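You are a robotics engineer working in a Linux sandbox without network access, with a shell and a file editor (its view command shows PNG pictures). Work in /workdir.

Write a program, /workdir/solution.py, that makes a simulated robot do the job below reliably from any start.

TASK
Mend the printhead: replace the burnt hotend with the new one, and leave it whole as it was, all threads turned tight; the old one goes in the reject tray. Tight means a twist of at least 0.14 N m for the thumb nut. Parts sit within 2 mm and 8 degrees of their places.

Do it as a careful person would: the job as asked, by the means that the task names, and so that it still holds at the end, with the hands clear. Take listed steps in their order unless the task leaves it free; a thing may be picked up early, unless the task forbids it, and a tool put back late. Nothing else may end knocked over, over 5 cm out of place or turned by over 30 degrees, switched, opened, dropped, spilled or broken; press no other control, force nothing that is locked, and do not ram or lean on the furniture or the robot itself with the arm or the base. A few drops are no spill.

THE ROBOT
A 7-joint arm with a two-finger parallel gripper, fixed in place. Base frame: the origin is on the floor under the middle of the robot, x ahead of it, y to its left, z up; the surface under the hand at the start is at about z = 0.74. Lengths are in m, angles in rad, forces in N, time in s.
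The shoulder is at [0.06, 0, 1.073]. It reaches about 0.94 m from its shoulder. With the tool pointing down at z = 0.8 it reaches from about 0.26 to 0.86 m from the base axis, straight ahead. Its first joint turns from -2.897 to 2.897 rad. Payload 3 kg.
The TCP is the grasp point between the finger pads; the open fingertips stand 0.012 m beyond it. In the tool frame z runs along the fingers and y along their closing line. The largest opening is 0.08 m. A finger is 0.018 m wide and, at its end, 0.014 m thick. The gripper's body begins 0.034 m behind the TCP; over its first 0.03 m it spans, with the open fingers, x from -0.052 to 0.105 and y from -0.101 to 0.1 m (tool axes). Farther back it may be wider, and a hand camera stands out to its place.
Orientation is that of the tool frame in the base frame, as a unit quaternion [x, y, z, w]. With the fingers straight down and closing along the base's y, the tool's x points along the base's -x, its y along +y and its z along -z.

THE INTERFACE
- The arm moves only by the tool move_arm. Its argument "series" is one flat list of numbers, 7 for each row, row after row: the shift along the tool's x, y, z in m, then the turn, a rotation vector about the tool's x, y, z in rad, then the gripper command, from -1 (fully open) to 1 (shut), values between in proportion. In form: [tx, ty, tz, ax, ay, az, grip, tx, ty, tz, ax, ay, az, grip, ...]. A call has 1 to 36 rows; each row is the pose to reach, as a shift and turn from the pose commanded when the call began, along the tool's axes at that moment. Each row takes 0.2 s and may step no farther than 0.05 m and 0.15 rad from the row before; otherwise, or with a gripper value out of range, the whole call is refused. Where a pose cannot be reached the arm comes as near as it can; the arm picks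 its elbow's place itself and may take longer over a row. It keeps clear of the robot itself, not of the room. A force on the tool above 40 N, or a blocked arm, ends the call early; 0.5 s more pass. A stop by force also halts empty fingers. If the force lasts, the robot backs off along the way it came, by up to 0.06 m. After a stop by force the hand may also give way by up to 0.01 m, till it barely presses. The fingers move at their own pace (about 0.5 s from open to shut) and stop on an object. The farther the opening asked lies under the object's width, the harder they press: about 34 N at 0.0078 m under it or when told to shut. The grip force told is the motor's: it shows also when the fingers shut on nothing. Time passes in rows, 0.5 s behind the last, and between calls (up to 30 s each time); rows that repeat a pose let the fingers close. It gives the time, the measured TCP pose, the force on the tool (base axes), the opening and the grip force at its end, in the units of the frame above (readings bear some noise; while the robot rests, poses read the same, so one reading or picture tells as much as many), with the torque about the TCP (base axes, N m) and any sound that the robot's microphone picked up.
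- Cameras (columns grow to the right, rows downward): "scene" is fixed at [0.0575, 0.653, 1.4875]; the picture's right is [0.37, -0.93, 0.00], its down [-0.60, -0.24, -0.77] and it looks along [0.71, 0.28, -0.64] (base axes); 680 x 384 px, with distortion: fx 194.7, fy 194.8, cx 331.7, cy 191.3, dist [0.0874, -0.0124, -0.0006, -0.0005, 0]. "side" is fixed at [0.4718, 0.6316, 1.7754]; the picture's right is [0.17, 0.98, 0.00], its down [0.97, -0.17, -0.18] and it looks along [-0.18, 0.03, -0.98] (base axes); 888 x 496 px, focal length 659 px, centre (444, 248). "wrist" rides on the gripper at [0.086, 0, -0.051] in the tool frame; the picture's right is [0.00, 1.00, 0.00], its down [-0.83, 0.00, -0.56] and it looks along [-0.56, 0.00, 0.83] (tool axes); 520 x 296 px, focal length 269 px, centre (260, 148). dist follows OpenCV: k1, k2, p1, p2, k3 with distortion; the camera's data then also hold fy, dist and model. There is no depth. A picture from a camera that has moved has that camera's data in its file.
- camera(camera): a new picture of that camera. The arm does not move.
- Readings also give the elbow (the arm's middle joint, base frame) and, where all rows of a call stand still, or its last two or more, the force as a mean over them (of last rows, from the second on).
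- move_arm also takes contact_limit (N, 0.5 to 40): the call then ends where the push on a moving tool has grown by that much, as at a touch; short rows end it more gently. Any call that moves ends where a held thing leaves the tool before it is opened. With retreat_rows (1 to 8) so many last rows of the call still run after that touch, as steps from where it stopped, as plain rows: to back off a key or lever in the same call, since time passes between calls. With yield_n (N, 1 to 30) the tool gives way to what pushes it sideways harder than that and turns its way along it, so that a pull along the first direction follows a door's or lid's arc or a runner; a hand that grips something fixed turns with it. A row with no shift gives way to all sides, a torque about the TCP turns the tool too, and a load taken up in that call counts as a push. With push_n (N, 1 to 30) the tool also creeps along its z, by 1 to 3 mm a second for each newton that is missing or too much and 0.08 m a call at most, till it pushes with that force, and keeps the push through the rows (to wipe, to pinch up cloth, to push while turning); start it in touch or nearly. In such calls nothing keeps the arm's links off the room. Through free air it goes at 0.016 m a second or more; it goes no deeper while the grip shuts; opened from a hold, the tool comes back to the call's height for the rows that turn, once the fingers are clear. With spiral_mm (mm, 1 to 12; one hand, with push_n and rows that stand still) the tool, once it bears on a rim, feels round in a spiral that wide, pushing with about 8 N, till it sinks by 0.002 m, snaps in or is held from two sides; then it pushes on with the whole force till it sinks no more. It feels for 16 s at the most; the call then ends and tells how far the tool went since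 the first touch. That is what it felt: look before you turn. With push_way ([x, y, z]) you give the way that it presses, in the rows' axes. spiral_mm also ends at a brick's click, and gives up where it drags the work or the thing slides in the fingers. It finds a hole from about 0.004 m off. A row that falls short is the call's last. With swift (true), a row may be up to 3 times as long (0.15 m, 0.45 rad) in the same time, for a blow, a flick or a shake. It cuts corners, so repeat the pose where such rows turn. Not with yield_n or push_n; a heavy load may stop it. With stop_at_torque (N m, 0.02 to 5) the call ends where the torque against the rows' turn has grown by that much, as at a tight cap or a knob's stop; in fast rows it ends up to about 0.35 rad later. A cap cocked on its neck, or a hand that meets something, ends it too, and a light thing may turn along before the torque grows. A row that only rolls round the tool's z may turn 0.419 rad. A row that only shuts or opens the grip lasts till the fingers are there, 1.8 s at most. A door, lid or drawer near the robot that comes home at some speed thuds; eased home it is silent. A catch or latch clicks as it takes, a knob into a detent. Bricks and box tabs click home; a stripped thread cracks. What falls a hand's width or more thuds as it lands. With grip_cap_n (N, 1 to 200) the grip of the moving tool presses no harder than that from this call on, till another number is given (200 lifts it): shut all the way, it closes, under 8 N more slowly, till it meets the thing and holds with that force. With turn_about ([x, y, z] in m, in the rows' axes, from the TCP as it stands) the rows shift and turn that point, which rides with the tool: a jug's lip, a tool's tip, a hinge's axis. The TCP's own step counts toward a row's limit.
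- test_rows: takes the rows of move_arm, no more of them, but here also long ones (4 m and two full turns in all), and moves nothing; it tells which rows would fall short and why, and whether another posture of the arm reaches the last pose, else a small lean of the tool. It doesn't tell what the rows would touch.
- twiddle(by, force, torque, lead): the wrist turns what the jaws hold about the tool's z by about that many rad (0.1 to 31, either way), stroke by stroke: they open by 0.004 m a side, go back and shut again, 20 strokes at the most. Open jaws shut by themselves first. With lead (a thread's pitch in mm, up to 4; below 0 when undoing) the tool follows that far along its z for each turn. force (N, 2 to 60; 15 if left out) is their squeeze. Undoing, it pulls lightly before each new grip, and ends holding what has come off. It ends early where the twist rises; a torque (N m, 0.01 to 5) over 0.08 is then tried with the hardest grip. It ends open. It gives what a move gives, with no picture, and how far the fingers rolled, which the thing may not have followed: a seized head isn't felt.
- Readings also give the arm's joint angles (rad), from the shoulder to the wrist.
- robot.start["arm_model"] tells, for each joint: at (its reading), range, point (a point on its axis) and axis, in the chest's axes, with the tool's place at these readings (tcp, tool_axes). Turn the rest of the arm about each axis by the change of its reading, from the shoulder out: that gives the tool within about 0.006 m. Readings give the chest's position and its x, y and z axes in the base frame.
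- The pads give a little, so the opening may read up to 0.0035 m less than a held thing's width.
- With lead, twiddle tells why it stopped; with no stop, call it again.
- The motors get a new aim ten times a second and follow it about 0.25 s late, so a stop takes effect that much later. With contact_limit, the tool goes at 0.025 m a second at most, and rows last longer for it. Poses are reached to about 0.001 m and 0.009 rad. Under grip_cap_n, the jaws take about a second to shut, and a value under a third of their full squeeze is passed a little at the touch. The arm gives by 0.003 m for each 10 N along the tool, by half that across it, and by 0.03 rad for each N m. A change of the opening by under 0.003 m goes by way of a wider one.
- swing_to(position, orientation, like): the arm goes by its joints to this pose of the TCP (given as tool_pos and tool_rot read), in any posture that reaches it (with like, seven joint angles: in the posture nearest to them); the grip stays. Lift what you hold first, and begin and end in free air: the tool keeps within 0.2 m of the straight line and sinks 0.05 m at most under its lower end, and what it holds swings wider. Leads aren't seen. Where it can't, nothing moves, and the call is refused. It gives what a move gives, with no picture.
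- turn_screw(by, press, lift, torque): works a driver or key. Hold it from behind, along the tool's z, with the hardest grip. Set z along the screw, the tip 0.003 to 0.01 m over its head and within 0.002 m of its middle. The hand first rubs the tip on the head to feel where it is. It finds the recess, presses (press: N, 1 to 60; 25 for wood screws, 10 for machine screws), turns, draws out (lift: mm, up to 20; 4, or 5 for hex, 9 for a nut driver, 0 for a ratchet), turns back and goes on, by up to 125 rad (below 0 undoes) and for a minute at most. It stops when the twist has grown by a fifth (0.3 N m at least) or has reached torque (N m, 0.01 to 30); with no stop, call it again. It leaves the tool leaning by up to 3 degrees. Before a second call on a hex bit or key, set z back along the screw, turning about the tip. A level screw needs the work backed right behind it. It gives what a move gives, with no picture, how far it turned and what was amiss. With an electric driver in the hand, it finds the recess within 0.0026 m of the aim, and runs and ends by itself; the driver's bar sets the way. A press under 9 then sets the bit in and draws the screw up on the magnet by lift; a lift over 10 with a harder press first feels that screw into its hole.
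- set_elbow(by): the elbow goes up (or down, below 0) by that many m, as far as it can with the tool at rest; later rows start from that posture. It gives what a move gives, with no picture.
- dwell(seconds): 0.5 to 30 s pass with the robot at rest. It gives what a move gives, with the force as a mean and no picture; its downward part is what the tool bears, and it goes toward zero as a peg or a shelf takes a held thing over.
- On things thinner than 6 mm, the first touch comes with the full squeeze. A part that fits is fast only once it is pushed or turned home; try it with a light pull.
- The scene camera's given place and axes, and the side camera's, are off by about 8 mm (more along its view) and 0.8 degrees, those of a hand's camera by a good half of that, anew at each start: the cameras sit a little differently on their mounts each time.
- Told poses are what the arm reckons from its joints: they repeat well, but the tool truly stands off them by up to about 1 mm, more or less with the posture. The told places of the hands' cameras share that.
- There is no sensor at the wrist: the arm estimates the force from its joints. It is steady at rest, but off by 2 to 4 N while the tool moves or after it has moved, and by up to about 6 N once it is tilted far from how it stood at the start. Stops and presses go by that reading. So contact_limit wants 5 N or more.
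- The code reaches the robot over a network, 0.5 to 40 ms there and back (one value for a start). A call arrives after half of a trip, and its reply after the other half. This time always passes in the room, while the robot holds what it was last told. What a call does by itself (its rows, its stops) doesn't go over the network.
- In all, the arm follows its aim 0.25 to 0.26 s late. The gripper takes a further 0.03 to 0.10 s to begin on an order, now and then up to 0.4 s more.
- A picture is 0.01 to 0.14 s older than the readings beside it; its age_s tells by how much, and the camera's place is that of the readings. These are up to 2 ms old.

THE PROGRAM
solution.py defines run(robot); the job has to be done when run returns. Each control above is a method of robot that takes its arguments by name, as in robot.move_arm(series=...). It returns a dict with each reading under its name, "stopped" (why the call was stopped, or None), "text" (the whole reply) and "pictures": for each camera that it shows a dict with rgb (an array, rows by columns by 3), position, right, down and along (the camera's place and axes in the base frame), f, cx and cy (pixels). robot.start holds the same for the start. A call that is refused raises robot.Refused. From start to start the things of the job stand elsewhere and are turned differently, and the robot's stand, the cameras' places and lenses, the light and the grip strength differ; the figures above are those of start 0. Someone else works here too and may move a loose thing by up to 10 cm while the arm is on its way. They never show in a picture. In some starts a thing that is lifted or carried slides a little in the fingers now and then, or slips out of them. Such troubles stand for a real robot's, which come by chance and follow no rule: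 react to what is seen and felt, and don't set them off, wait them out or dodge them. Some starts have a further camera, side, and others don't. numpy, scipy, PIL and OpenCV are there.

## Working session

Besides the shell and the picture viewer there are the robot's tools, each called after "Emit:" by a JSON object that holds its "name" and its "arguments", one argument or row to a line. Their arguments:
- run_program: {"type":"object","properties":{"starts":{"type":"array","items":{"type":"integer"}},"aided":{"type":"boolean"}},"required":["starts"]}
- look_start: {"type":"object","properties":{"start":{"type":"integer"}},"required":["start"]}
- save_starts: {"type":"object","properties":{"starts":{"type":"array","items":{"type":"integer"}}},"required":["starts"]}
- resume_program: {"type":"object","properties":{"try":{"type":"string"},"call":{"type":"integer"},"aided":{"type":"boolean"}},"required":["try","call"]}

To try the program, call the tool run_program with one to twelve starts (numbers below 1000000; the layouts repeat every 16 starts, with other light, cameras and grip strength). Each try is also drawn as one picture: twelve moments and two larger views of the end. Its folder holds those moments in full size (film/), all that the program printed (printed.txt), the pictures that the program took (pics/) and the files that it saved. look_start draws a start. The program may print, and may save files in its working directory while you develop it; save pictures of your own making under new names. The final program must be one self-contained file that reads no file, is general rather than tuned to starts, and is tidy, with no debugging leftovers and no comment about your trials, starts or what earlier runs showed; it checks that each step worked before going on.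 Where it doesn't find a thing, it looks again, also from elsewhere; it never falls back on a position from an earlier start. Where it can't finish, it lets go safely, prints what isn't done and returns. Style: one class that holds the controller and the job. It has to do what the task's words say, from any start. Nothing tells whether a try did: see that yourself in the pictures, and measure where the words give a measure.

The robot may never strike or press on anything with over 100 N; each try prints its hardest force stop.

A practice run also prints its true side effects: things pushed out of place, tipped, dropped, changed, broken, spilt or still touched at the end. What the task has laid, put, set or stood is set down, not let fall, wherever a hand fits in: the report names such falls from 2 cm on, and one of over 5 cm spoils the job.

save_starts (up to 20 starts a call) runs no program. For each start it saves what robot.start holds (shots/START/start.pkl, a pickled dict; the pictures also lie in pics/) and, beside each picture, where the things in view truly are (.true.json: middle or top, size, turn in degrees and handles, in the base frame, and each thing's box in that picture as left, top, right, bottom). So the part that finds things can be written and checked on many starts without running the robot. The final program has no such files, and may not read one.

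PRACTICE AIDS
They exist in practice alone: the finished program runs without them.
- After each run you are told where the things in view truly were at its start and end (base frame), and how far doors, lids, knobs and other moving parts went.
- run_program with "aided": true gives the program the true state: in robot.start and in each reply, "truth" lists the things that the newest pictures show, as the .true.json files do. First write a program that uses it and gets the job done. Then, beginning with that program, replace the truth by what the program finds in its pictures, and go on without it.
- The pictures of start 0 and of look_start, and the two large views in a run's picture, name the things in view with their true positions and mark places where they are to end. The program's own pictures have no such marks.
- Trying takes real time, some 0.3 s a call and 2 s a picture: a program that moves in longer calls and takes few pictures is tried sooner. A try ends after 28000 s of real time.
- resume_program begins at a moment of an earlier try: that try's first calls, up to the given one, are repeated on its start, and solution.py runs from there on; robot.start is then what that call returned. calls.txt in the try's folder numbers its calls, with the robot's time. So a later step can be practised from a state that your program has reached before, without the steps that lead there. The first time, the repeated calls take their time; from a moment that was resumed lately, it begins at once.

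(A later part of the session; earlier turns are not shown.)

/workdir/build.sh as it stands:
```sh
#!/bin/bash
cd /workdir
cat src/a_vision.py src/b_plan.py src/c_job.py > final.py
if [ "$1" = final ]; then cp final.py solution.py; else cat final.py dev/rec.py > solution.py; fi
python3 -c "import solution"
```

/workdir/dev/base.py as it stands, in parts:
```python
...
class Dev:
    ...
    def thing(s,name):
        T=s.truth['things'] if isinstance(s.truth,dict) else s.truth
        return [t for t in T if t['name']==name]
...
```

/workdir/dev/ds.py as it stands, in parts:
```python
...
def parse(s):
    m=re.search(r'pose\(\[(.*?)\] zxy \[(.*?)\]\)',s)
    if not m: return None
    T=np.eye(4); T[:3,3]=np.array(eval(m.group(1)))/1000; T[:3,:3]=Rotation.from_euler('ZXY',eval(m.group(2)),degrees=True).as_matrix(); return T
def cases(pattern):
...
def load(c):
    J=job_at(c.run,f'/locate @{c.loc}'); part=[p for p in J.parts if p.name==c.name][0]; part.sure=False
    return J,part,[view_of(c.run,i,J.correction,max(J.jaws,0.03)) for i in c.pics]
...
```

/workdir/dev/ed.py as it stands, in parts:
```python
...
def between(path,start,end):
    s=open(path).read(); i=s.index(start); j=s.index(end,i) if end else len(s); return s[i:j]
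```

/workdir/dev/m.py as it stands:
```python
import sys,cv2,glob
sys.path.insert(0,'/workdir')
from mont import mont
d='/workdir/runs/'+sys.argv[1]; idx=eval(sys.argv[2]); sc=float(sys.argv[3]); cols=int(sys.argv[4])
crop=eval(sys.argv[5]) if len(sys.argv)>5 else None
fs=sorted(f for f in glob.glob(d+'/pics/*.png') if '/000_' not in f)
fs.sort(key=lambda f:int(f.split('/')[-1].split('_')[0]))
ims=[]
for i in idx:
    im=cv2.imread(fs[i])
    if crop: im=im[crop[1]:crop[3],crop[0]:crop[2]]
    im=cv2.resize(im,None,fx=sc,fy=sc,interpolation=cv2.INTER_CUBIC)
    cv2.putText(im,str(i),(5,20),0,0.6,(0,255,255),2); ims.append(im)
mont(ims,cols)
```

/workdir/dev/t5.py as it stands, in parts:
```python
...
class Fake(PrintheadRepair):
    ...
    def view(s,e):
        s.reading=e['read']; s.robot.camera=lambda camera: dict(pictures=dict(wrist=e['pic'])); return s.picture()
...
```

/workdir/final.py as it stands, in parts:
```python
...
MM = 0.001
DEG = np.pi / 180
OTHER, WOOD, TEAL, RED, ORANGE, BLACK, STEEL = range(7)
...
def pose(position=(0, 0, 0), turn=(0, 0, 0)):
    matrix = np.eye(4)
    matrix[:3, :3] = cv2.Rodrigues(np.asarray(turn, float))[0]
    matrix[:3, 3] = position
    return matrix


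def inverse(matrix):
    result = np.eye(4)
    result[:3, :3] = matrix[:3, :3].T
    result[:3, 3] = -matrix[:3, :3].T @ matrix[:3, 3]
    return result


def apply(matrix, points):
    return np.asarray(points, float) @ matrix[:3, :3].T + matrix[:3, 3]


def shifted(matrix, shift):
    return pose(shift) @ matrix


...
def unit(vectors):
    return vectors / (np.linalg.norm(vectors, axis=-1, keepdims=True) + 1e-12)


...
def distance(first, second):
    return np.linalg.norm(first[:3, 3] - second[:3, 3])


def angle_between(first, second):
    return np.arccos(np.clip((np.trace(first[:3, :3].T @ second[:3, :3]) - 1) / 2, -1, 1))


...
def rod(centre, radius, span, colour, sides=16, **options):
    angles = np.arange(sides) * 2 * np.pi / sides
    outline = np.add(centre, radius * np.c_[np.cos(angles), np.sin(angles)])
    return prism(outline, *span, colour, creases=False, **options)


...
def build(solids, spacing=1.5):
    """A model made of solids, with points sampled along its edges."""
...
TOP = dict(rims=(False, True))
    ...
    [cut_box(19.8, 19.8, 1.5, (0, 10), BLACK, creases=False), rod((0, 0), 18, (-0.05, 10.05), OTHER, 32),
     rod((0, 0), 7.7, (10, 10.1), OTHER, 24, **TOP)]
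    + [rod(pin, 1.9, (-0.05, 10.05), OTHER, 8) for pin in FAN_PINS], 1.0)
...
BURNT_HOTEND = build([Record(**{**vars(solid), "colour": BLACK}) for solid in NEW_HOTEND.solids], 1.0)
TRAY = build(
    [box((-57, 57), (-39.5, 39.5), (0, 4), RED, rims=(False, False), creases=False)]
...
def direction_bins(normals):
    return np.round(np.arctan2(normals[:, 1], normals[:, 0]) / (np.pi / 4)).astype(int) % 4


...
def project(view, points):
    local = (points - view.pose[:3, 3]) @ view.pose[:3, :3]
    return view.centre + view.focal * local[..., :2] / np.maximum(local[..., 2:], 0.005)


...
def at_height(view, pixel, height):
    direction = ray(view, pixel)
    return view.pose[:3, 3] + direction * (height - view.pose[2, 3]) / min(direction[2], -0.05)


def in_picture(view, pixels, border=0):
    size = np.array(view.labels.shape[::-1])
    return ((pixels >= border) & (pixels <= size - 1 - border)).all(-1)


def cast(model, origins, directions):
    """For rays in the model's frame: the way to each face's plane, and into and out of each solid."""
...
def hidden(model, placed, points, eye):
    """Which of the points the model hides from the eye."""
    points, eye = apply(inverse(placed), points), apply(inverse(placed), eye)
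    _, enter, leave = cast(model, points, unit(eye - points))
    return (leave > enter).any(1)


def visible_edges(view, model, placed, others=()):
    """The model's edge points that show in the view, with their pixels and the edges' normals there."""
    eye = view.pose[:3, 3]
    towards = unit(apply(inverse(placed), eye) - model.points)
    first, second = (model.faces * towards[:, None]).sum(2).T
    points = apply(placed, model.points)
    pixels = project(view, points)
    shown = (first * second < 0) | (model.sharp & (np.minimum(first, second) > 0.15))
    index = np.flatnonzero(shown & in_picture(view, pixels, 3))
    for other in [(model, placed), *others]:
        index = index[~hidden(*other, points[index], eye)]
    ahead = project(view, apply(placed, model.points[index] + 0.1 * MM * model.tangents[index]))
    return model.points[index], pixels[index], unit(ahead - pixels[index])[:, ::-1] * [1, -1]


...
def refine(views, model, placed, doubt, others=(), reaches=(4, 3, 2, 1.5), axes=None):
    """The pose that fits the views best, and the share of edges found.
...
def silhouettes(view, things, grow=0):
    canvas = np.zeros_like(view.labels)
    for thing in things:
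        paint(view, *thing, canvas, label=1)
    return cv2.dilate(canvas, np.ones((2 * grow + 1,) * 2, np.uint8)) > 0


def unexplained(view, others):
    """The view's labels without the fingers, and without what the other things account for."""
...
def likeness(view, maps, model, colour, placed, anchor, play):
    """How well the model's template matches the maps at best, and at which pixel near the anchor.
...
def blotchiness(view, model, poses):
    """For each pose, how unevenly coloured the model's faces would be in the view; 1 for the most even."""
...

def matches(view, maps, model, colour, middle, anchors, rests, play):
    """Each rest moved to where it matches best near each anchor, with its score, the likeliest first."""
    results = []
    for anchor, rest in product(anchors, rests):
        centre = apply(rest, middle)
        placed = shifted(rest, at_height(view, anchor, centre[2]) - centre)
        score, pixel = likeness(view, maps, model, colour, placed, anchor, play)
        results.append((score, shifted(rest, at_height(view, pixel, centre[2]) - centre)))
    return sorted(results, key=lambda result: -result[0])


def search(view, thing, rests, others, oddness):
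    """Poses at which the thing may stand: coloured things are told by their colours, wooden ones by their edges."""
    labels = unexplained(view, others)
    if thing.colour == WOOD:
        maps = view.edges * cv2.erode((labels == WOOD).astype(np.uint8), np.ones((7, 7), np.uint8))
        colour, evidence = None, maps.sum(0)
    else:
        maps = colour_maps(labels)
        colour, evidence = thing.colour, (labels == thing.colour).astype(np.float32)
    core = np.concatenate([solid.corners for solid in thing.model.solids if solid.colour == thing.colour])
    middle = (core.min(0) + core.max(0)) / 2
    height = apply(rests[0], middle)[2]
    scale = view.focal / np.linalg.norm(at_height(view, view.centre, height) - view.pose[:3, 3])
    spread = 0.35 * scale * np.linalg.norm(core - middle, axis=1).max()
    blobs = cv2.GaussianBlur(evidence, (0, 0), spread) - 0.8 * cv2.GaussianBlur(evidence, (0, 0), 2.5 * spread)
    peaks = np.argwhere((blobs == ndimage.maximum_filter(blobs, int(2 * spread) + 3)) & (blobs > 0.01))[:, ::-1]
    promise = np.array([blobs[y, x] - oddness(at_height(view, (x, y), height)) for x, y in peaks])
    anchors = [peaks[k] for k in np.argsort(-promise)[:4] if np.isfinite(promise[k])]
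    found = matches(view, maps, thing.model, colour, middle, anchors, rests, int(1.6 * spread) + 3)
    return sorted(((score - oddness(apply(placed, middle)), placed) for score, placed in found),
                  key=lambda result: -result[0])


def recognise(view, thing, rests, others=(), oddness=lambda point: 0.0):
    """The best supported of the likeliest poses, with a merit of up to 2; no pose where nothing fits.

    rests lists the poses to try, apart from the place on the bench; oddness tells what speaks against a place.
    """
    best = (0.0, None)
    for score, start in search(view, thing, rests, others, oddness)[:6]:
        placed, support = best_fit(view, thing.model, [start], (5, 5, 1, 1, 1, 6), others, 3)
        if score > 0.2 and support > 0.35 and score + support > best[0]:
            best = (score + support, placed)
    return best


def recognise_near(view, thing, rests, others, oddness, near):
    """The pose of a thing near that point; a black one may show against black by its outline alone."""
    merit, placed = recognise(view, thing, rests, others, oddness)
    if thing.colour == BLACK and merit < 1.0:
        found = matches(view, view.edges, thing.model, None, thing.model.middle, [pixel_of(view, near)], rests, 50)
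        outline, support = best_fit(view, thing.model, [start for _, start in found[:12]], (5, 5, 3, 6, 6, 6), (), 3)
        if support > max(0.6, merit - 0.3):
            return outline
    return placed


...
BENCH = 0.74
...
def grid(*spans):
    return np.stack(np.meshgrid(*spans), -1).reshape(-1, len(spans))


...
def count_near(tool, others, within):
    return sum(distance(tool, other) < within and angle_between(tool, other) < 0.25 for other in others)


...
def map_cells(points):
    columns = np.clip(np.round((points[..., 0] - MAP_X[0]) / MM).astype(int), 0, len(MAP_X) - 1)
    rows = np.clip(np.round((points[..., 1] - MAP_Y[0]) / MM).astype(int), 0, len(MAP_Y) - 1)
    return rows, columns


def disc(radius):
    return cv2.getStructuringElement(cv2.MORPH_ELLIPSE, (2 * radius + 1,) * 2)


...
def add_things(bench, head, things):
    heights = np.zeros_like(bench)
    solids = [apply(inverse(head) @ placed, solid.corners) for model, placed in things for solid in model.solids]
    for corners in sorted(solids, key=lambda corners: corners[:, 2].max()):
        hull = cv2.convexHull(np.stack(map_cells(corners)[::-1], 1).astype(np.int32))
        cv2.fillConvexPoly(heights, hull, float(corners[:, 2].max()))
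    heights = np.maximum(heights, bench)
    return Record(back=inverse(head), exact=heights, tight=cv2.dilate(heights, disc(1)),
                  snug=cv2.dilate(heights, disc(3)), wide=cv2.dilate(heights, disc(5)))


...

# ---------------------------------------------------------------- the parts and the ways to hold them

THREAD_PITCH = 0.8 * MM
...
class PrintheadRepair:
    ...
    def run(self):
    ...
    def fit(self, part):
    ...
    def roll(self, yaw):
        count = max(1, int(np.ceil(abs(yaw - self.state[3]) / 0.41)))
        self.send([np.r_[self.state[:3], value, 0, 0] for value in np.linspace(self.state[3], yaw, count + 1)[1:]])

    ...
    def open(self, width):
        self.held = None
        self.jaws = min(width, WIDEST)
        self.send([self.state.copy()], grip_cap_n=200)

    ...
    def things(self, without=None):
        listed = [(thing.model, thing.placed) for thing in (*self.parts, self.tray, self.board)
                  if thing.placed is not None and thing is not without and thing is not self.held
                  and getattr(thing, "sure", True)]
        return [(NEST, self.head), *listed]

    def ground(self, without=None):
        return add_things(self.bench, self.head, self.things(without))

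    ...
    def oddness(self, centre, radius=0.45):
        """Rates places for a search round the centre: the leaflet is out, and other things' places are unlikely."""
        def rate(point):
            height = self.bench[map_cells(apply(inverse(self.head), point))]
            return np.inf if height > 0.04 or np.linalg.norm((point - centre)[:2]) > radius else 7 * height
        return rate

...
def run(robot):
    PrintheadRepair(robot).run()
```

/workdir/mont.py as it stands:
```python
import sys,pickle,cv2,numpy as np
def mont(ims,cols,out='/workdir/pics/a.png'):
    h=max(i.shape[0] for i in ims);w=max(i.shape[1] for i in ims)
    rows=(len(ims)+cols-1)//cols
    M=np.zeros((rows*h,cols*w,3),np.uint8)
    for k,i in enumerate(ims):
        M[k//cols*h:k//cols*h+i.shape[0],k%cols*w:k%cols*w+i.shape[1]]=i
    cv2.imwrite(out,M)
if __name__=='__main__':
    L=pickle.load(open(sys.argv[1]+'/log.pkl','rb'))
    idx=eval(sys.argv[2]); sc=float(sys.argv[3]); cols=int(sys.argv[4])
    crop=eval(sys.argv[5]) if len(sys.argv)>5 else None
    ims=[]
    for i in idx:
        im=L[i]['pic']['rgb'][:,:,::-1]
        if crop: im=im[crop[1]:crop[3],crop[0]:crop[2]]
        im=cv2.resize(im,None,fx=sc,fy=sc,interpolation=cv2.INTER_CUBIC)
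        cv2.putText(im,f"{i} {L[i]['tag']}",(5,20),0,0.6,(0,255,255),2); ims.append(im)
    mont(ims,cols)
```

```bash
cd /workdir && cp -r src src_v2 && cat > /tmp/e.py <<'EOF'
from dev.ed import *
sub(A,[
('''def visible_edges(view, model, placed, others=()):
    """The model's edge points that show in the view, with their pixels and the edges' normals there."""
    eye = view.pose[:3, 3]
    towards = unit(apply(inverse(placed), eye) - model.points)
    first, second = (model.faces * towards[:, None]).sum(2).T
    points = apply(placed, model.points)
    pixels = project(view, points)
    shown = (first * second < 0) | (model.sharp & (np.minimum(first, second) > 0.15))
    index = np.flatnonzero(shown & in_picture(view, pixels, 3))
    for other in [(model, placed), *others]:
''','''def edges_towards(model, eye):
    """The numbers of the edge points that the model shows to an eye, which is given in its own frame."""
    first, second = (model.faces * unit(eye - model.points)[:, None]).sum(2).T
    index = np.flatnonzero((first * second < 0) | (model.sharp & (np.minimum(first, second) > 0.15)))
    return index[~hidden(model, np.eye(4), model.points[index], eye)]


def visible_edges(view, model, placed, others=()):
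    """The model's edge points that show in the view, with their pixels and the edges' normals there."""
    eye, points = view.pose[:3, 3], apply(placed, model.points)
    pixels = project(view, points)
    index = edges_towards(model, apply(inverse(placed), eye))
    index = index[in_picture(view, pixels[index], 3)]
    for other in others:
'''),
("np.arctan2(normals[:, 1], normals[:, 0])","np.arctan2(normals[..., 1], normals[..., 0])"),
("rod((0, 0), 7.7, (10, 10.1), OTHER, 24, **TOP)","rod((0, 0), 7.7, (10, 10.1), STEEL, 24, **TOP)"),
("        if score > 0.2 and support > 0.35 and score + support > best[0]:","        if score > 0.2 and score + support > best[0]:"),
("    best = (0.0, None)\n","    best = (0.55, None)\n"),
(between(A,"def recognise_near",None).rstrip('\n')+'\n',''),
(between(A,"def matches(","def search("),''),
('''    found = matches(view, maps, thing.model, colour, middle, anchors, rests, int(1.6 * spread) + 3)
    return sorted(((score - oddness(apply(placed, middle)), placed) for score, placed in found),
                  key=lambda result: -result[0])
''','''    results = []
    for anchor, rest in product(anchors, rests):
        centre = apply(rest, middle)
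        placed = shifted(rest, at_height(view, anchor, centre[2]) - centre)
        score, pixel = likeness(view, maps, thing.model, colour, placed, anchor, int(1.6 * spread) + 3)
        point = at_height(view, pixel, centre[2])
        results.append((score - oddness(point), shifted(rest, point - centre)))
    return sorted(results, key=lambda result: -result[0])
'''),
("TRAY = build(","FINS = [rod((0, 0), 11.2, (y - 2, y + 2), OTHER, 24, axis=1) for y in (-7, 0, 7)]\nTRAY = build("),
])
s=open(A).read().rstrip('\n')+'\n'; open(A,'w').write(s)
sub(B,[
('''# ---------------------------------------------------------------- the parts and the ways to hold them
''','''# ---------------------------------------------------------------- finding a part that may lie any way up

DIRECTIONS = np.array([(np.sqrt(1 - z * z) * np.cos(2.4 * k), np.sqrt(1 - z * z) * np.sin(2.4 * k), z)
                       for k, z in enumerate(np.linspace(-0.997, 0.997, 300))], np.float32)
SAMPLES = 64
# For each round of the search: blur in pixels, poses kept, trials for each, and their spread in degrees and mm.
ROUNDS = [(4, 1500, 8, 25, 6), (4, 1000, 8, 20, 4), (4, 800, 10, 14, 3), (3, 600, 12, 12, 2.5), (2, 400, 16, 9, 2),
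          (2, 300, 16, 7, 1.5), (1, 200, 20, 5, 1.2), (1, 150, 20, 4, 1), (0, 100, 30, 3, 0.7), (0, 80, 30, 2, 0.5)]


def thinned(values):
    return values[np.linspace(0, len(values) - 1, SAMPLES).astype(int)]


def aspects_of(model):
    """What the model shows from each direction: points on its edges, a step along these, and points on its faces."""
    radius = np.linalg.norm(model.corners - model.middle, axis=1).max()
    square, rows = grid(*[np.linspace(-radius, radius, 40)] * 2), []
    colours = np.array([solid.colour for solid in model.solids])
    for direction in DIRECTIONS:
        eye = model.middle + 0.17 * direction
        rays = unit(model.middle + square @ np.linalg.svd(direction[None])[2][1:] - eye)
        _, enter, leave = cast(model, eye, rays)
        depths = np.where(leave > enter, enter, np.inf)
        shown, hits = edges_towards(model, eye), np.flatnonzero(np.isfinite(depths).any(1))
        edges, faces = thinned(shown), thinned(hits)
        points = [model.points[edges], model.points[edges] + MM * model.tangents[edges],
                  eye + rays[faces] * depths[faces].min(1, keepdims=True)]
        rows.append((np.concatenate(points) - model.middle, colours[depths[faces].argmin(1)], len(shown), len(hits)))
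    points, colours, lengths, areas = map(np.array, zip(*rows))
    return Record(points=points.astype(np.float32), colours=colours,
                  lengths=np.sqrt(lengths / lengths.mean()), areas=areas / areas.mean())


def evidence_maps(view, others, blur):
    """What speaks for each colour, and then for each direction of an edge, at each pixel."""
    fresh, labels = unexplained(view, others), view.labels
    maps = [np.where(labels == WOOD, -1.0, 0.0)]
    maps += [np.select([fresh == colour, labels == colour, labels == WOOD, (labels == STEEL) & (colour == BLACK)],
                       [1.0, 0.2, -0.9, 0.0], -0.5) for colour in range(WOOD, STEEL + 1)]
    edges = np.array([cv2.dilate(layer, disc(blur)) for layer in view.edges])
    maps = [cv2.GaussianBlur(layer, (0, 0), 0.5 + 0.7 * blur) for layer in [*maps, *edges - np.roll(edges, 2, 0) / 2]]
    return np.pad(maps * ~silhouettes(view, view.fingers, 3), ((0, 0), (1, 1), (1, 1))).astype(np.float32)


def evidence_for(view, maps, aspects, axes, middles):
    """How well the view bears out each of many poses, given by their axes and the places of the model's middle."""
    axes = (view.pose[:3, :3].T @ axes).astype(np.float32)
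    middles = apply(inverse(view.pose), middles).astype(np.float32)[:, None]
    aspect = ((middles @ axes)[:, 0] @ DIRECTIONS.T).argmin(1)
    local = aspects.points[aspect] @ axes.transpose(0, 2, 1) + middles
    pixels = local[..., :2] / np.maximum(local[..., 2:], 0.005) * view.focal + (view.centre + 1.5).astype(np.float32)
    edges, ahead, faces = np.split(pixels, 3, 1)
    layers = STEEL + 1 + direction_bins((ahead - edges)[..., ::-1] * np.float32([1, -1]))

    def mean(layer, points):
        columns, rows = (np.clip(points[..., k], 0, maps.shape[2 - k] - 1).astype(int) for k in (0, 1))
        return maps[layer, rows, columns].mean(1)

    return (mean(layers, edges) * aspects.lengths[aspect]
            + mean(aspects.colours[aspect], faces) * aspects.areas[aspect])


def misfit(ground, model, axes, middles):
    """For each of many poses, how far the model would sink into the ground or float above it."""
    local = thinned(model.points - model.middle) @ (ground.back[:3, :3] @ axes).transpose(0, 2, 1)
    local += apply(ground.back, middles)[:, None]
    gaps = local[..., 2] - ground.lean[map_cells(local)]
    return 150 * np.clip(-2 * MM - gaps, 0, 0.01).mean(1) + 10 * np.maximum(0, gaps.min(1) - 4 * MM)


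def likely_poses(views, part, others, ground, near):
    """Distinct poses near the point that the views bear out best, found by letting random ones climb."""
    model, chance = part.model, np.random.default_rng(int(views[-1].image.sum()))
    aspects = aspects_of(build(model.solids + FINS, 1.0) if part.rolls else model)
    maps = {blur: [evidence_maps(view, others, blur) for view in views] for blur in {row[0] for row in ROUNDS}}

    def rate(blur):
        count = len(axes) // 3000 + 1
        return np.concatenate([
            np.mean([evidence_for(*seen, aspects, *batch) for seen in zip(views, maps[blur])], axis=0)
            - misfit(ground, model, *batch)
            for batch in zip(np.array_split(axes, count), np.array_split(middles, count))])

    axes = Rotation.from_quat(chance.normal(size=(60000, 4))).as_matrix()
    middles = np.r_[near[:2], BENCH + 0.04] + chance.uniform(-1, 1, (len(axes), 3)) * (0.045, 0.045, 0.036)
    scores = rate(ROUNDS[0][0])
    for blur, kept, trials, turn, shift in ROUNDS:
        parents = np.repeat(np.argsort(-scores)[:kept], trials)
        steps = chance.normal(size=(len(parents), 6)) * chance.uniform(0.2, 1.2, (len(parents), 1))
        steps[::trials] = 0
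        axes = Rotation.from_rotvec(steps[:, 3:] * turn * DEG).as_matrix() @ axes[parents]
        middles = middles[parents] + steps[:, :3] * shift * MM
        scores = rate(blur)
        best = scores.reshape(kept, trials).argmax(1) + np.arange(kept) * trials
        axes, middles, scores = axes[best], middles[best], scores[best]
    poses = []
    for k in np.argsort(-scores):
        placed = pose(middles[k], Rotation.from_matrix(axes[k]).as_rotvec()) @ pose(-model.middle)
        if not any(count_near(placed @ twin, poses, 3 * MM) for twin in part.twins):
            poses.append(placed)
    return poses[:12]


def clearest(views, model, starts, others):
    """The pose, refined from one of the starts, that fits the views' edges and faces best, with its support."""
    fits = [refine(views, model, start, (3, 3, 3, 10, 10, 10), others, (5, 4, 3, 2, 1.5)) for start in starts]
    most = max(support for _, support in fits)
    poses, supports = zip(*[fit for fit in fits if fit[1] > most - 0.2])
    best = np.argmax(supports - np.mean([blotchiness(view, model, poses) for view in views], axis=0))
    return poses[best], supports[best]


def find_pose(views, part, others, ground, near):
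    """The part's pose near the point and its support, from a first view and two close ones."""
    placed, _ = clearest(views[-2:], part.model, likely_poses(views, part, others, ground, near), others)
    middle = part.model.middle
    return clearest(views[-2:], part.model, [placed @ pose(middle) @ lie @ pose(-middle) for lie in part.lies], others)


# ---------------------------------------------------------------- the parts and the ways to hold them
'''),
('''    return Record(back=inverse(head), exact=heights, tight=cv2.dilate(heights, disc(1)),
                  snug=''','''    return Record(back=inverse(head), lean=lean, exact=heights, tight=cv2.dilate(heights, disc(1)),
                  snug='''),
("    heights = np.maximum(heights, bench)\n","    lean, heights = cv2.erode(heights, disc(1)), np.maximum(heights, bench)\n"),
])
EOF
PYTHONPATH=. python3 /tmp/e.py && ./build.sh && cat > dev/t13.py <<'EOF'
from dev.ds import *
import time,final
pat,sel=sys.argv[1],sys.argv[2]
C=cases(pat); ks=[k for k in range(len(C)) if C[k].res!='None'] if sel=='ok' else eval(sel)
if len(sys.argv)>3: ks=ks[int(sys.argv[3])::2]
for k in ks:
    c=C[k]; J,part,views=load(c); t0=time.time()
    T,s=find_pose(views,part,J.things(part),J.ground(part),c.mid); e=''
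    o=parse(c.res or '')
    if o is not None: o=J.head@o; e='d %.1f a %.1f'%(distance(o,T)*1000,np.degrees(min(angle_between(T@t,o) for t in part.twins)))
    elif c.res and c.res.startswith('tool'): e='d %.1f'%(np.linalg.norm(np.array(eval(re.search(r'\[.*?\]',c.res).group(0)))-(inverse(J.head)@T)[:3,3]*1000))
    print(k,c.run[-2:],c.name[:9],len(views),'%.0fs %.2f'%(time.time()-t0,s),fmt(J,T),e,flush=True)
EOF
export OMP_NUM_THREADS=1; (python3 -m dev.t13 "025*" ok 0 > /tmp/o0 & python3 -m dev.t13 "025*" ok 1 >/tmp/o1; wait); sort -n /tmp/o0 /tmp/o1
```

```text
Still running in the background as job /tmp/bash_jobs.1000/0ed382f014c9 (pid 7247).
```

```bash
sort -n /tmp/o0 /tmp/o1; top -bn1 | head -12
```

```text
0 32 new hoten 3 8s 0.85 [-152.9, -51.5, 10.8] [104.8, 0.6, 18.4] d 0.0
1 32 burnt hot 3 9s 0.69 [134.4, 52.6, 11.2] [170.1, 0.8, -14.4] d 0.1
2 33 new hoten 3 8s 0.73 [-125.1, -134.5, 10.8] [-174.2, 0.1, -164.0] d 0.1 a 1.8
3 33 front thu 2 4s 0.77 [51.6, -43.1, 19.8] [-125.2, -0.4, -0.1] 
4 33 front thu 3 5s 0.77 [51.7, -43.4, 20.6] [125.0, -0.0, -0.3] d 0.1 a 0.8
5 33 fan 3 6s 0.97 [115.4, -31.7, -0.3] [-157.1, -0.3, 0.1] d 0.0 a 0.0
6 33 clamp 3 6s 0.77 [-159.4, -5.3, 0.2] [-0.4, 2.7, 0.5] d 0.1 a 0.0
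7 33 new hoten 3 8s 0.82 [-120.9, -75.3, 11.0] [100.7, 0.4, -170.3] d 0.0
8 33 new hoten 3 8s 0.79 [-149.6, -113.8, 11.3] [29.6, 0.2, 7.9] d 0.1 a 0.6
9 33 clamp 3 5s 0.75 [-231.9, -53.5, 0.0] [7.0, 1.8, 0.7] d 0.1 a 0.1
10 33 fan 3 6s 0.95 [149.8, -39.8, -0.2] [29.5, 0.5, -0.0] d 0.0 a 0.1
11 34 new hoten 3 8s 0.77 [-116.0, 74.4, 10.5] [56.3, 0.5, -10.6] d 0.2 a 0.3
12 34 new hoten 3 7s 0.73 [136.6, -160.1, 11.5] [0.5, 0.4, -169.0] d 0.2
13 34 cowl 3 6s 0.84 [-36.1, -49.6, 14.5] [49.8, 7.1, -24.1] 
14 34 cowl 2 5s 0.90 [-36.6, -49.7, 15.2] [49.7, 7.5, -24.4] 
15 34 cowl 2 5s 0.90 [-36.4, -49.6, 14.7] [49.9, 7.5, -24.4] 
16 34 cowl 3 6s 0.89 [-36.3, -49.8, 15.0] [-130.1, -7.3, 24.4] 
17 34 cowl 2 5s 0.83 [-35.9, -50.8, 16.3] [-130.8, -5.8, 23.2] 
18 34 cowl 2 5s 0.92 [-36.3, -49.7, 15.3] [-130.2, -7.2, 24.1] 
19 34 cowl 2 5s 0.88 [-36.2, -50.4, 15.7] [-130.5, -6.8, 24.3] 
20 34 cowl 2 7s 0.72 [-36.0, -50.0, 15.2] [-130.3, -7.2, 24.4] 
21 34 cowl 2 5s 0.71 [-36.4, -49.6, 15.4] [49.7, 7.5, -24.2] 
22 34 cowl 3 8s 0.89 [-36.2, -49.8, 15.1] [-130.4, -6.9, 24.3] 
23 34 cowl 2 6s 0.90 [-36.6, -49.9, 15.8] [-130.3, -7.5, 24.4] 
24 34 cowl 2 6s 0.90 [-36.5, -49.7, 15.0] [49.8, 7.4, -24.5] 
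25 34 cowl 3 9s 0.90 [-36.2, -49.5, 14.7] [49.8, 7.2, -24.3] 
26 34 cowl 3 8s 0.88 [-36.1, -49.7, 14.8] [49.7, 7.2, -24.3] 
27 34 cowl 2 5s 0.91 [-36.2, -50.3, 15.1] [-130.3, -7.0, 23.7] 
28 34 cowl 2 8s 0.90 [-36.3, -49.9, 15.1] [49.7, 7.0, -24.2] 
29 34 cowl 2 6s 0.74 [-36.4, -49.1, 15.4] [-130.1, -7.6, 24.4] 
30 34 cowl 2 6s 0.69 [-35.9, -50.2, 15.2] [-130.5, -7.1, 24.2] 
31 34 cowl 2 6s 0.85 [-36.2, -50.1, 15.7] [-130.5, -6.8, 24.2] 
32 34 cowl 3 7s 0.86 [-36.1, -49.4, 14.4] [49.8, 7.1, -23.8] 
33 34 cowl 2 5s 0.90 [-36.5, -49.8, 15.2] [-130.3, -7.5, 24.4] 
34 34 cowl 2 5s 0.91 [-36.3, -49.2, 15.0] [-130.0, -7.8, 24.6] 
35 34 cowl 3 7s 0.88 [-36.2, -49.8, 14.9] [-130.2, -7.2, 24.4] 
36 34 cowl 2 6s 0.86 [-36.2, -50.2, 15.8] [49.4, 6.4, -23.6] 
37 34 cowl 2 7s 0.91 [-36.3, -49.4, 14.8] [49.9, 7.7, -24.3] 
38 34 cowl 2 6s 0.91 [-36.4, -50.1, 15.3] [49.6, 6.9, -24.2] 
39 34 cowl 2 7s 0.73 [-36.3, -49.8, 15.2] [-130.2, -7.3, 24.3] 
40 34 cowl 2 6s 0.71 [-36.1, -49.8, 15.6] [49.8, 7.5, -24.3] 
41 34 cowl 3 7s 0.90 [-36.1, -49.5, 15.0] [49.7, 7.1, -24.2] 
42 34 cowl 3 7s 0.91 [-36.4, -49.8, 15.0] [-130.3, -7.3, 24.3] 
43 34 cowl 2 5s 0.87 [-35.9, -49.6, 14.0] [50.0, 8.0, -24.7] 
44 34 cowl 2 6s 0.86 [-36.2, -50.1, 15.5] [49.5, 6.6, -23.8] 
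45 34 cowl 2 5s 0.84 [-36.2, -50.6, 16.2] [-130.7, -6.1, 23.4] 
46 34 cowl 2 5s 0.91 [-36.4, -49.8, 15.0] [49.7, 7.4, -24.2] 
47 34 cowl 2 7s 0.90 [-36.2, -49.9, 15.3] [-130.3, -7.0, 24.2] 
48 34 cowl 2 5s 0.73 [-36.5, -49.8, 15.5] [49.7, 7.3, -24.4] 
49 34 cowl 2 6s 0.68 [-36.3, -49.9, 15.5] [-130.3, -7.4, 24.2] 
50 34 cowl 3 7s 0.89 [-36.1, -49.7, 14.8] [49.8, 7.1, -24.2] 
51 34 cowl 2 5s 0.89 [-36.4, -49.9, 15.3] [-130.3, -7.4, 24.5] 
52 34 cowl 2 6s 0.90 [-36.3, -49.5, 14.8] [50.0, 7.5, -24.4] 
53 34 cowl 3 7s 0.88 [-36.1, -49.8, 14.9] [-130.3, -7.2, 24.4] 
54 34 cowl 3 6s 0.87 [-36.1, -49.7, 15.0] [49.7, 7.2, -24.4] 
55 34 cowl 2 5s 0.92 [-36.4, -49.4, 14.6] [49.9, 7.7, -24.3] 
56 34 cowl 2 6s 0.90 [-36.2, -49.7, 15.1] [49.7, 7.2, -24.3] 
57 34 cowl 2 6s 0.75 [-36.4, -49.7, 15.5] [-130.2, -7.4, 24.4] 
58 34 cowl 2 6s 0.66 [-36.2, -49.8, 15.3] [49.8, 7.6, -24.4] 
59 34 cowl 3 6s 0.89 [-36.1, -49.4, 14.6] [-130.2, -7.3, 24.3] 
60 34 cowl 2 6s 0.91 [-36.5, -50.1, 15.6] [-130.2, -7.3, 24.4] 
61 34 cowl 2 5s 0.88 [-36.3, -49.2, 14.4] [50.0, 8.1, -24.8] 
62 34 cowl 3 6s 0.87 [-36.1, -49.5, 14.7] [49.7, 7.1, -24.4] 
63 34 cowl 3 8s 0.88 [-36.0, -49.6, 14.8] [-130.3, -7.2, 24.5] 
64 34 cowl 2 5s 0.89 [-36.7, -50.3, 15.4] [-130.4, -7.0, 24.2] 
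65 34 cowl 2 5s 0.90 [-36.7, -50.4, 14.9] [49.8, 7.0, -24.3] 
66 34 cowl 3 6s 0.89 [-36.5, -49.8, 14.5] [49.7, 7.2, -24.1] 
67 34 cowl 2 5s 0.70 [-36.1, -49.9, 15.3] [49.7, 7.3, -24.2] 
68 34 cowl 2 5s 0.83 [-36.0, -50.9, 15.2] [-130.5, -6.6, 23.8] 
69 34 cowl 3 6s 0.86 [-36.1, -49.3, 14.8] [-130.2, -7.0, 23.7] 
70 34 cowl 2 5s 0.90 [-36.7, -50.0, 15.1] [-130.3, -7.4, 24.4] 
71 34 cowl 2 5s 0.88 [-36.3, -49.1, 14.9] [49.9, 7.9, -24.9] 
72 34 cowl 3 8s 0.88 [-36.3, -49.6, 14.8] [-130.2, -7.2, 24.5] 
73 34 cowl 3 6s 0.88 [-36.1, -49.9, 15.1] [-130.3, -7.1, 24.5] 
74 34 cowl 2 7s 0.91 [-36.4, -50.1, 15.6] [49.7, 7.1, -24.3] 
75 34 cowl 2 6s 0.90 [-36.6, -50.1, 15.1] [49.7, 7.0, -24.4] 
76 34 cowl 2 5s 0.73 [-36.4, -49.8, 15.7] [49.7, 7.5, -24.4] 
77 34 cowl 2 7s 0.67 [-36.3, -49.9, 15.5] [49.7, 7.4, -24.4] 
78 34 cowl 3 8s 0.88 [-36.3, -49.5, 14.8] [49.8, 7.2, -24.5] 
79 35 new hoten 3 8s 0.87 [-244.0, 6.1, 10.7] [40.2, 0.3, 163.6] d 0.0
80 35 new hoten 3 11s 0.85 [-238.9, 0.4, 10.4] [45.1, 0.8, -3.1] d 0.0 a 0.1
81 35 new hoten 3 9s 0.85 [-147.5, -143.4, 10.4] [0.1, 0.4, -168.1] d 0.1
82 35 cowl 3 8s 0.92 [-46.6, -187.7, 0.0] [0.0, 0.1, -0.0] d 0.0 a 0.0
83 38 new hoten 3 9s 0.81 [-138.3, -106.4, 11.1] [-94.2, 0.8, 0.9] d 0.0 a 0.1
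84 38 rear thum 2 4s 0.30 [59.5, -25.9, -4.4] [-163.9, 57.7, -7.9] 
85 38 rear thum 3 5s 0.84 [116.7, -37.5, 29.2] [-19.4, 1.3, 179.6] d 40.6 a 177.7
86 38 fan 3 6s 0.98 [-72.1, -192.6, 0.0] [89.6, -0.1, -0.1] d 0.0 a 0.1
87 38 clamp 3 6s 0.77 [21.3, 89.6, 1.7] [-169.3, -2.2, -1.3] d 0.4 a 1.5
88 38 clamp 3 6s 0.80 [21.3, 90.0, 1.5] [-169.1, -2.1, -1.6] d 0.1 a 0.9
89 38 clamp 3 6s 0.79 [21.5, 90.3, 1.0] [9.0, 2.4, -1.1] d 0.0 a 0.0
90 38 clamp 3 6s 0.80 [21.5, 90.1, 0.8] [-170.5, -2.6, 0.5] d 0.1 a 0.1
91 38 clamp 3 6s 0.77 [21.5, 90.1, 0.9] [9.4, 2.3, -0.5] d 0.1 a 0.1
92 38 clamp 3 6s 0.76 [21.3, 89.7, 1.6] [10.7, 2.2, 1.4] d 0.4 a 1.9
93 38 clamp 3 5s 0.80 [21.4, 89.6, 13.9] [9.2, 2.4, 179.1] d 12.8 a 179.6
94 38 clamp 3 6s 0.82 [21.4, 90.0, 1.4] [-170.0, -2.3, -0.3] d 0.1 a 0.0
95 39 new hoten 3 9s 0.80 [-34.9, -114.3, 11.0] [-150.5, 0.7, 179.6] d 0.1 a 0.1
96 39 front thu 3 5s 0.94 [41.1, -95.2, 0.4] [-97.8, 0.0, 0.4] d 0.1 a 14.6
97 39 burnt hot 2 6s 0.79 [-0.8, -0.3, 37.4] [0.2, -3.0, 90.2] 
98 39 burnt hot 2 6s 0.78 [-0.6, -1.1, 37.2] [-1.8, -6.0, -90.3] 
99 39 burnt hot 2 7s 0.27 [508.4, 89.8, 7.5] [8.7, 1.8, 93.3] 
100 39 burnt hot 2 6s 0.62 [0.1, -8.6, 40.4] [6.9, -17.2, -0.8] 
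101 39 burnt hot 2 6s 0.83 [-0.3, 0.5, 37.6] [-0.1, -2.5, 88.7] 
102 39 burnt hot 2 6s 0.78 [0.1, 0.4, 36.6] [-1.5, -5.2, 89.3] 
103 39 burnt hot 2 6s 0.31 [510.6, 95.4, 6.2] [173.9, 1.2, 99.9] 
104 39 burnt hot 2 6s 0.29 [510.0, 94.4, 7.5] [-173.0, -10.1, -149.8] 
105 39 burnt hot 2 6s 0.80 [-0.3, 1.2, 37.0] [-0.2, -2.3, 89.6] 
106 39 burnt hot 3 8s 0.79 [-0.7, 0.5, 37.6] [-0.2, -2.3, 89.5] 
107 39 burnt hot 2 7s 0.80 [-0.2, 1.2, 37.1] [-0.1, -2.4, -90.1] 
108 41 new hoten 3 7s 0.71 [30.3, -112.7, 11.3] [41.7, -0.0, -1.7] d 0.1
109 41 front thu 3 5s 0.79 [-27.2, -73.5, -0.0] [85.9, 0.1, -0.6] d 0.0 a 14.7
110 41 cowl 2 5s 0.81 [-48.4, -96.4, 11.7] [-18.6, -11.5, 11.7] 
111 41 cowl 2 5s 0.84 [-48.4, -96.1, 11.4] [-18.6, -11.6, 11.8] 
112 41 cowl 3 8s 0.84 [-48.3, -96.0, 11.2] [161.5, 11.5, -11.9] 
113 41 cowl 3 6s 0.83 [-48.3, -96.1, 11.3] [161.5, 11.7, -11.9] 
114 41 cowl 2 6s 0.88 [-48.5, -96.5, 11.9] [161.5, 11.8, -12.0] 
115 41 cowl 2 7s 0.81 [-48.3, -96.6, 11.8] [161.6, 11.8, -12.2] 
116 41 cowl 3 6s 0.87 [-48.5, -96.4, 11.8] [161.5, 11.7, -11.9] 
117 41 cowl 2 7s 0.81 [-48.5, -96.7, 12.0] [-18.6, -11.7, 11.7] 
118 41 cowl 2 5s 0.64 [-48.4, -96.5, 11.7] [-18.6, -11.6, 11.6] 
119 41 cowl 2 5s 0.84 [-48.4, -96.2, 11.4] [-18.5, -11.7, 11.9] 
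120 41 cowl 3 6s 0.85 [-48.3, -96.3, 11.6] [161.6, 11.6, -12.0] 
121 41 cowl 3 6s 0.86 [-48.7, -96.5, 12.1] [161.6, 11.7, -12.1] 
122 41 cowl 3 5s 0.88 [-48.5, -96.3, 11.6] [161.4, 11.6, -11.7] 
123 41 cowl 2 5s 0.79 [-48.5, -96.6, 11.9] [161.6, 11.8, -12.2] 
124 41 cowl 2 5s 0.75 [-48.3, -96.4, 11.6] [161.3, 11.2, -11.7] 
125 41 cowl 2 5s 0.81 [-48.5, -96.5, 11.8] [-18.5, -11.5, 11.8] 
126 41 cowl 2 5s 0.63 [-48.2, -96.5, 11.8] [-18.7, -11.7, 11.6] 
127 41 cowl 2 5s 0.83 [-48.3, -96.2, 11.3] [161.4, 11.7, -11.8] 
128 41 cowl 3 6s 0.85 [-48.4, -96.2, 11.6] [161.5, 11.6, -12.0] 
129 41 cowl 3 5s 0.86 [-48.3, -96.5, 11.9] [161.5, 11.7, -12.1] 
130 41 cowl 2 5s 0.87 [-48.4, -96.2, 11.7] [161.6, 11.7, -12.0] 
131 41 cowl 2 5s 0.81 [-48.4, -96.5, 11.8] [161.6, 11.8, -12.1] 
132 41 cowl 3 7s 0.86 [-48.3, -96.3, 11.7] [161.5, 11.6, -11.8] 
133 41 cowl 2 5s 0.81 [-48.4, -96.6, 11.7] [-18.5, -11.6, 11.8] 
134 41 cowl 3 11s 0.89 [-48.4, -96.3, 11.9] [161.3, 11.5, -11.7] 
135 41 cowl 2 5s 0.86 [-48.3, -96.2, 11.3] [-18.5, -11.7, 11.9] 
136 41 cowl 3 8s 0.84 [-48.4, -96.4, 11.7] [161.5, 11.6, -12.0] 
137 41 cowl 3 8s 0.87 [-48.4, -96.4, 11.8] [161.5, 11.6, -12.0] 
138 41 cowl 2 10s 0.87 [-48.2, -96.5, 11.8] [161.5, 11.8, -12.0] 
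139 41 cowl 3 10s 0.87 [-48.7, -96.2, 11.3] [161.5, 11.5, -12.0] 
140 42 new hoten 3 8s 0.79 [-122.9, -130.9, 21.7] [35.7, 0.1, 10.7] d 0.1 a 1.1
141 42 cowl 3 8s 0.93 [48.2, -188.6, 0.0] [1.0, -0.1, 0.1] d 0.1 a 0.0
142 42 clamp 3 7s 0.77 [-101.3, -1.6, -0.3] [1.0, 1.2, 0.7] d 0.1 a 0.1
143 42 clamp 3 8s 0.74 [-149.1, -9.2, -0.1] [29.5, 1.7, 0.1] d 0.1 a 0.0
144 42 fan 3 10s 0.91 [20.7, -91.5, -0.5] [146.5, 0.2, -0.3] d 0.1 a 0.1
145 42 fan 3 6s 0.96 [-45.2, -189.3, -0.3] [-0.7, 0.3, -0.1] d 0.0 a 0.1
146 42 cowl 3 8s 0.88 [20.4, -73.7, 27.0] [-0.5, -5.3, -1.2] 
147 42 cowl 2 6s 0.89 [20.3, -73.6, 26.3] [179.2, 4.7, 1.3] 
148 42 cowl 3 8s 0.88 [20.5, -73.1, 26.3] [-0.6, -4.7, -1.0] 
149 42 cowl 3 10s 0.85 [20.1, -73.0, 26.1] [-0.8, -4.9, -1.0] 
150 42 cowl 3 7s 0.75 [20.1, -73.3, 26.4] [-0.7, -5.3, -0.9] 
151 42 cowl 3 8s 0.90 [20.3, -73.6, 26.6] [179.3, 4.9, 1.1] 
152 42 cowl 3 8s 0.89 [19.9, -73.2, 26.6] [-0.7, -4.6, -1.0] 
153 42 cowl 3 9s 0.88 [20.1, -73.5, 26.8] [-0.9, -4.8, -1.0] 
154 42 cowl 3 7s 0.90 [20.3, -73.9, 27.1] [179.1, 5.1, 1.1] 
155 42 cowl 3 8s 0.73 [19.9, -73.5, 25.8] [179.1, 4.5, 1.4] 
156 42 cowl 3 10s 0.89 [20.3, -73.8, 26.8] [-0.8, -5.0, -1.1] 
157 42 cowl 3 8s 0.85 [20.3, -73.9, 27.0] [-0.8, -4.9, -1.2] 
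158 42 cowl 3 8s 0.87 [20.4, -73.5, 26.6] [-0.7, -4.9, -1.0] 
159 42 cowl 3 9s 0.89 [20.4, -73.5, 27.1] [-0.8, -4.9, -1.1] 
160 42 cowl 3 10s 0.75 [20.5, -73.0, 25.4] [-1.2, -4.5, -1.7] d 6.1 a 3.5
161 42 cowl 3 8s 0.93 [45.8, -187.2, -0.4] [-0.3, 0.0, 0.1] d 0.1 a 0.1
162 42 rear thum 3 5s 0.94 [60.6, -99.5, 0.0] [32.0, 0.5, 0.2] d 0.1 a 0.6
163 44 new hoten 3 9s 0.90 [-73.1, -193.1, 11.0] [-70.3, 0.3, 176.1] d 0.0
164 44 front thu 3 5s 0.88 [77.8, -41.1, 29.9] [-52.5, 0.4, -179.3] d 0.1
165 44 cowl 3 8s 0.91 [-86.7, -9.1, 10.5] [-8.5, 2.5, -15.3] 
166 44 cowl 3 9s 0.92 [-86.7, -9.0, 10.5] [-8.4, 2.5, -15.3] d 5.4 a 6.3
167 44 cowl 3 10s 0.96 [-152.9, -11.8, 0.1] [179.6, -0.0, -0.0] d 0.1 a 0.0
168 44 fan 3 7s 0.99 [61.7, -172.9, 0.2] [87.1, 0.5, -0.6] d 0.0 a 0.0
169 44 new hoten 3 9s 0.87 [-14.4, -189.2, 11.5] [0.5, 0.0, 178.4] d 0.0
170 44 clamp 3 5s 0.76 [24.9, -13.8, 41.3] [105.2, -53.8, 89.5] 
171 44 clamp 2 4s 0.76 [24.2, -13.1, 40.5] [106.2, -52.8, 89.3] 
173 44 clamp 2 6s 0.53 [442.7, -7.5, -1.7] [-58.1, 69.1, 67.8] 
175 44 clamp 2 4s 0.72 [24.3, -13.0, 40.2] [106.9, -53.2, 90.2] 
top - 19:41:48 up 10:59,  0 users,  load average: 2.04, 1.86, 1.36
Tasks: 85 total, 3 running, 81 sleep, 1 d-sleep, 0 stopped, 0 zombie
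%Cpu(s): 71.1 us,  2.2 sy,  0.0 ni,  0.0 id,  0.0 wa,  0.0 hi,  0.0 si, 26.7 st 
MiB Mem :   3984.7 total,   3147.0 free,    628.1 used,    450.9 buff/cache     
MiB Swap:      0.0 total,      0.0 free,      0.0 used.   3356.6 avail Mem 

  PID USER      PR  NI    VIRT    RES    SHR S  %CPU  %MEM     TIME+ COMMAND
 7261 agent     20   0  464092 153628  57320 R 100.0   3.8   8:25.53 python3.13
 7260 agent     20   0  465064 153412  57156 R  52.4   3.8   8:22.35 python3.13
    1 root      10 -10   66528  14212  10052 S   0.0   0.3   2:05.28 process_a+
    2 root      20   0       0      0      0 S   0.0   0.0   0:00.00 kthreadd
    3 root      20   0       0      0      0 S   0.0   0.0   0:00.00 pool_work+
```

```bash
cd /workdir && sort -n /tmp/o0 /tmp/o1 | python3 -c "
import sys,re
last=None
for l in sys.stdin:
    k=int(l.split()[0])
    if k<172: continue
    s=float(re.search(r's (\d\.\d+)',l).group(1)); d=re.search(r' d ([\d.]+)',l); key=(l.split()[1],l.split()[2],tuple(round(x/4) for x in eval(re.search(r'\[.*?\]',l).group(0))))
    if s<0.62 or (d and float(d.group(1))>1) or (not d and key!=last): print(l.rstrip())
    last=key
" | head -50; grep -n -A14 "locate(rear thumb nut) call 169" runs/025_start38/trace.txt | cut -c1-150 | tail -3;  grep -n "measure() \|pick(rear" runs/025_start38/trace.txt | head -4; python3 dev/m.py 025_start38 "[21,22,23]" 1 3
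```

```text
172 44 clamp 2 5s 0.74 [24.3, -13.3, 40.1] [106.8, -54.1, 90.8]
173 44 clamp 2 6s 0.53 [442.7, -7.5, -1.7] [-58.1, 69.1, 67.8]
174 44 clamp 2 4s 0.55 [297.5, -12.7, -1.1] [90.5, -59.4, 49.3]
175 44 clamp 2 4s 0.72 [24.3, -13.0, 40.2] [106.9, -53.2, 90.2]
176 44 clamp 2 4s 0.74 [21.0, -1.1, 40.0] [-75.4, 54.1, 90.8]
177 44 clamp 2 5s 0.47 [447.4, -4.4, 3.5] [-131.3, 68.3, 133.0]
178 44 clamp 2 5s 0.48 [299.9, -16.7, 2.5] [-74.9, 67.7, -69.7]
179 44 clamp 2 5s 0.74 [20.6, -0.7, 40.6] [107.0, -52.8, -90.2]
180 44 clamp 2 6s 0.50 [443.2, -6.0, -1.4] [-55.6, 69.0, 55.8]
181 44 clamp 2 5s 0.45 [439.2, -16.6, 4.1] [-129.7, -65.1, -70.2]
182 44 clamp 2 4s 0.79 [24.1, -13.7, 40.3] [104.8, -53.4, 88.8]
183 44 clamp 2 5s 0.46 [443.4, -12.7, 7.4] [-43.5, 1.2, 177.4]
184 44 clamp 2 6s 0.50 [444.5, -23.9, 8.2] [106.0, -71.2, 89.1]
185 44 clamp 2 6s 0.79 [25.0, -13.9, 41.3] [104.7, -53.8, 88.7]
188 44 clamp 2 4s 0.47 [455.6, -4.5, -6.1] [151.3, -71.1, 35.1]
189 44 clamp 2 5s 0.72 [-14.4, 40.3, 4.2] [-94.3, 12.4, -63.5]
190 44 clamp 2 4s 0.78 [23.8, -13.7, 41.5] [-73.8, 53.1, -89.6]
192 44 clamp 2 5s 0.47 [447.5, -14.9, 9.8] [-120.5, -58.3, 139.7]
193 44 clamp 2 4s 0.48 [441.1, -17.9, 4.7] [-100.3, -51.9, -35.0]
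194 44 clamp 3 6s 0.74 [24.6, -13.7, 40.9] [105.2, -53.8, 89.5]
197 44 clamp 2 5s 0.48 [443.1, -8.6, 3.4] [91.4, -76.8, -98.4]
199 45 cowl 2 6s 0.91 [20.9, -156.2, 15.1] [-174.2, -24.1, -0.1]
253 45 cowl 2 7s 0.93 [22.3, -156.5, 15.6] [5.8, 23.7, 0.1]
254 45 cowl 3 7s 0.88 [21.5, -156.1, 15.2] [5.6, 23.7, -0.2]
272 46 clamp 3 6s 0.85 [136.8, -142.0, 22.5] [9.1, 0.0, 90.1]
274 46 clamp 3 6s 0.81 [136.5, -141.9, 23.1] [10.2, 0.3, 90.0]
275 46 clamp 2 4s 0.41 [436.5, -10.6, 7.6] [171.5, -69.2, -92.3]
276 46 clamp 2 5s 0.36 [439.1, -7.6, 2.5] [30.5, 68.3, 38.9]
277 46 clamp 3 6s 0.84 [136.8, -141.7, 22.9] [8.4, 0.1, 89.9]
284 46 clamp 2 6s 0.47 [437.5, -10.6, 7.9] [-7.4, 68.0, 89.9]
285 46 clamp 2 5s 0.42 [435.6, -7.2, 7.7] [-25.9, 74.0, 98.0]
286 46 clamp 3 8s 0.81 [137.5, -141.2, 23.2] [-171.0, -0.2, -89.8]
293 46 clamp 2 6s 0.45 [437.6, -9.9, 8.1] [172.4, -69.2, -90.1]
294 46 clamp 2 5s 0.40 [448.2, -10.7, 9.9] [-151.9, -67.3, 133.7]
295 46 clamp 3 5s 0.86 [137.6, -141.4, 23.2] [9.2, 0.1, 89.9]
134-        recognise(., rear thumb nut, [72], [9], <function PrintheadRepair.oddness.<local) = (0, None)
135-      recognise_near() = pose([110.9, -63.7, 1.2] zxy [87.6, 0.2, -0.4])
136-      look([0.6813, -0.1063, 0.7492], 0.16, 0.002257) = . pic 23
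67:    measure() = pose([-138.3, -106.4, 11.1] zxy [-94.2, 0.8, 0.9])
98:  > pick(rear thumb nut) call 103
145:    measure() = pose([115.7, -42.0, -11.2] zxy [85.1, 1.5, -0.6])
200:    measure() = pose([-72.1, -192.6, 0.0] zxy [89.6, -0.1, -0.1])
```

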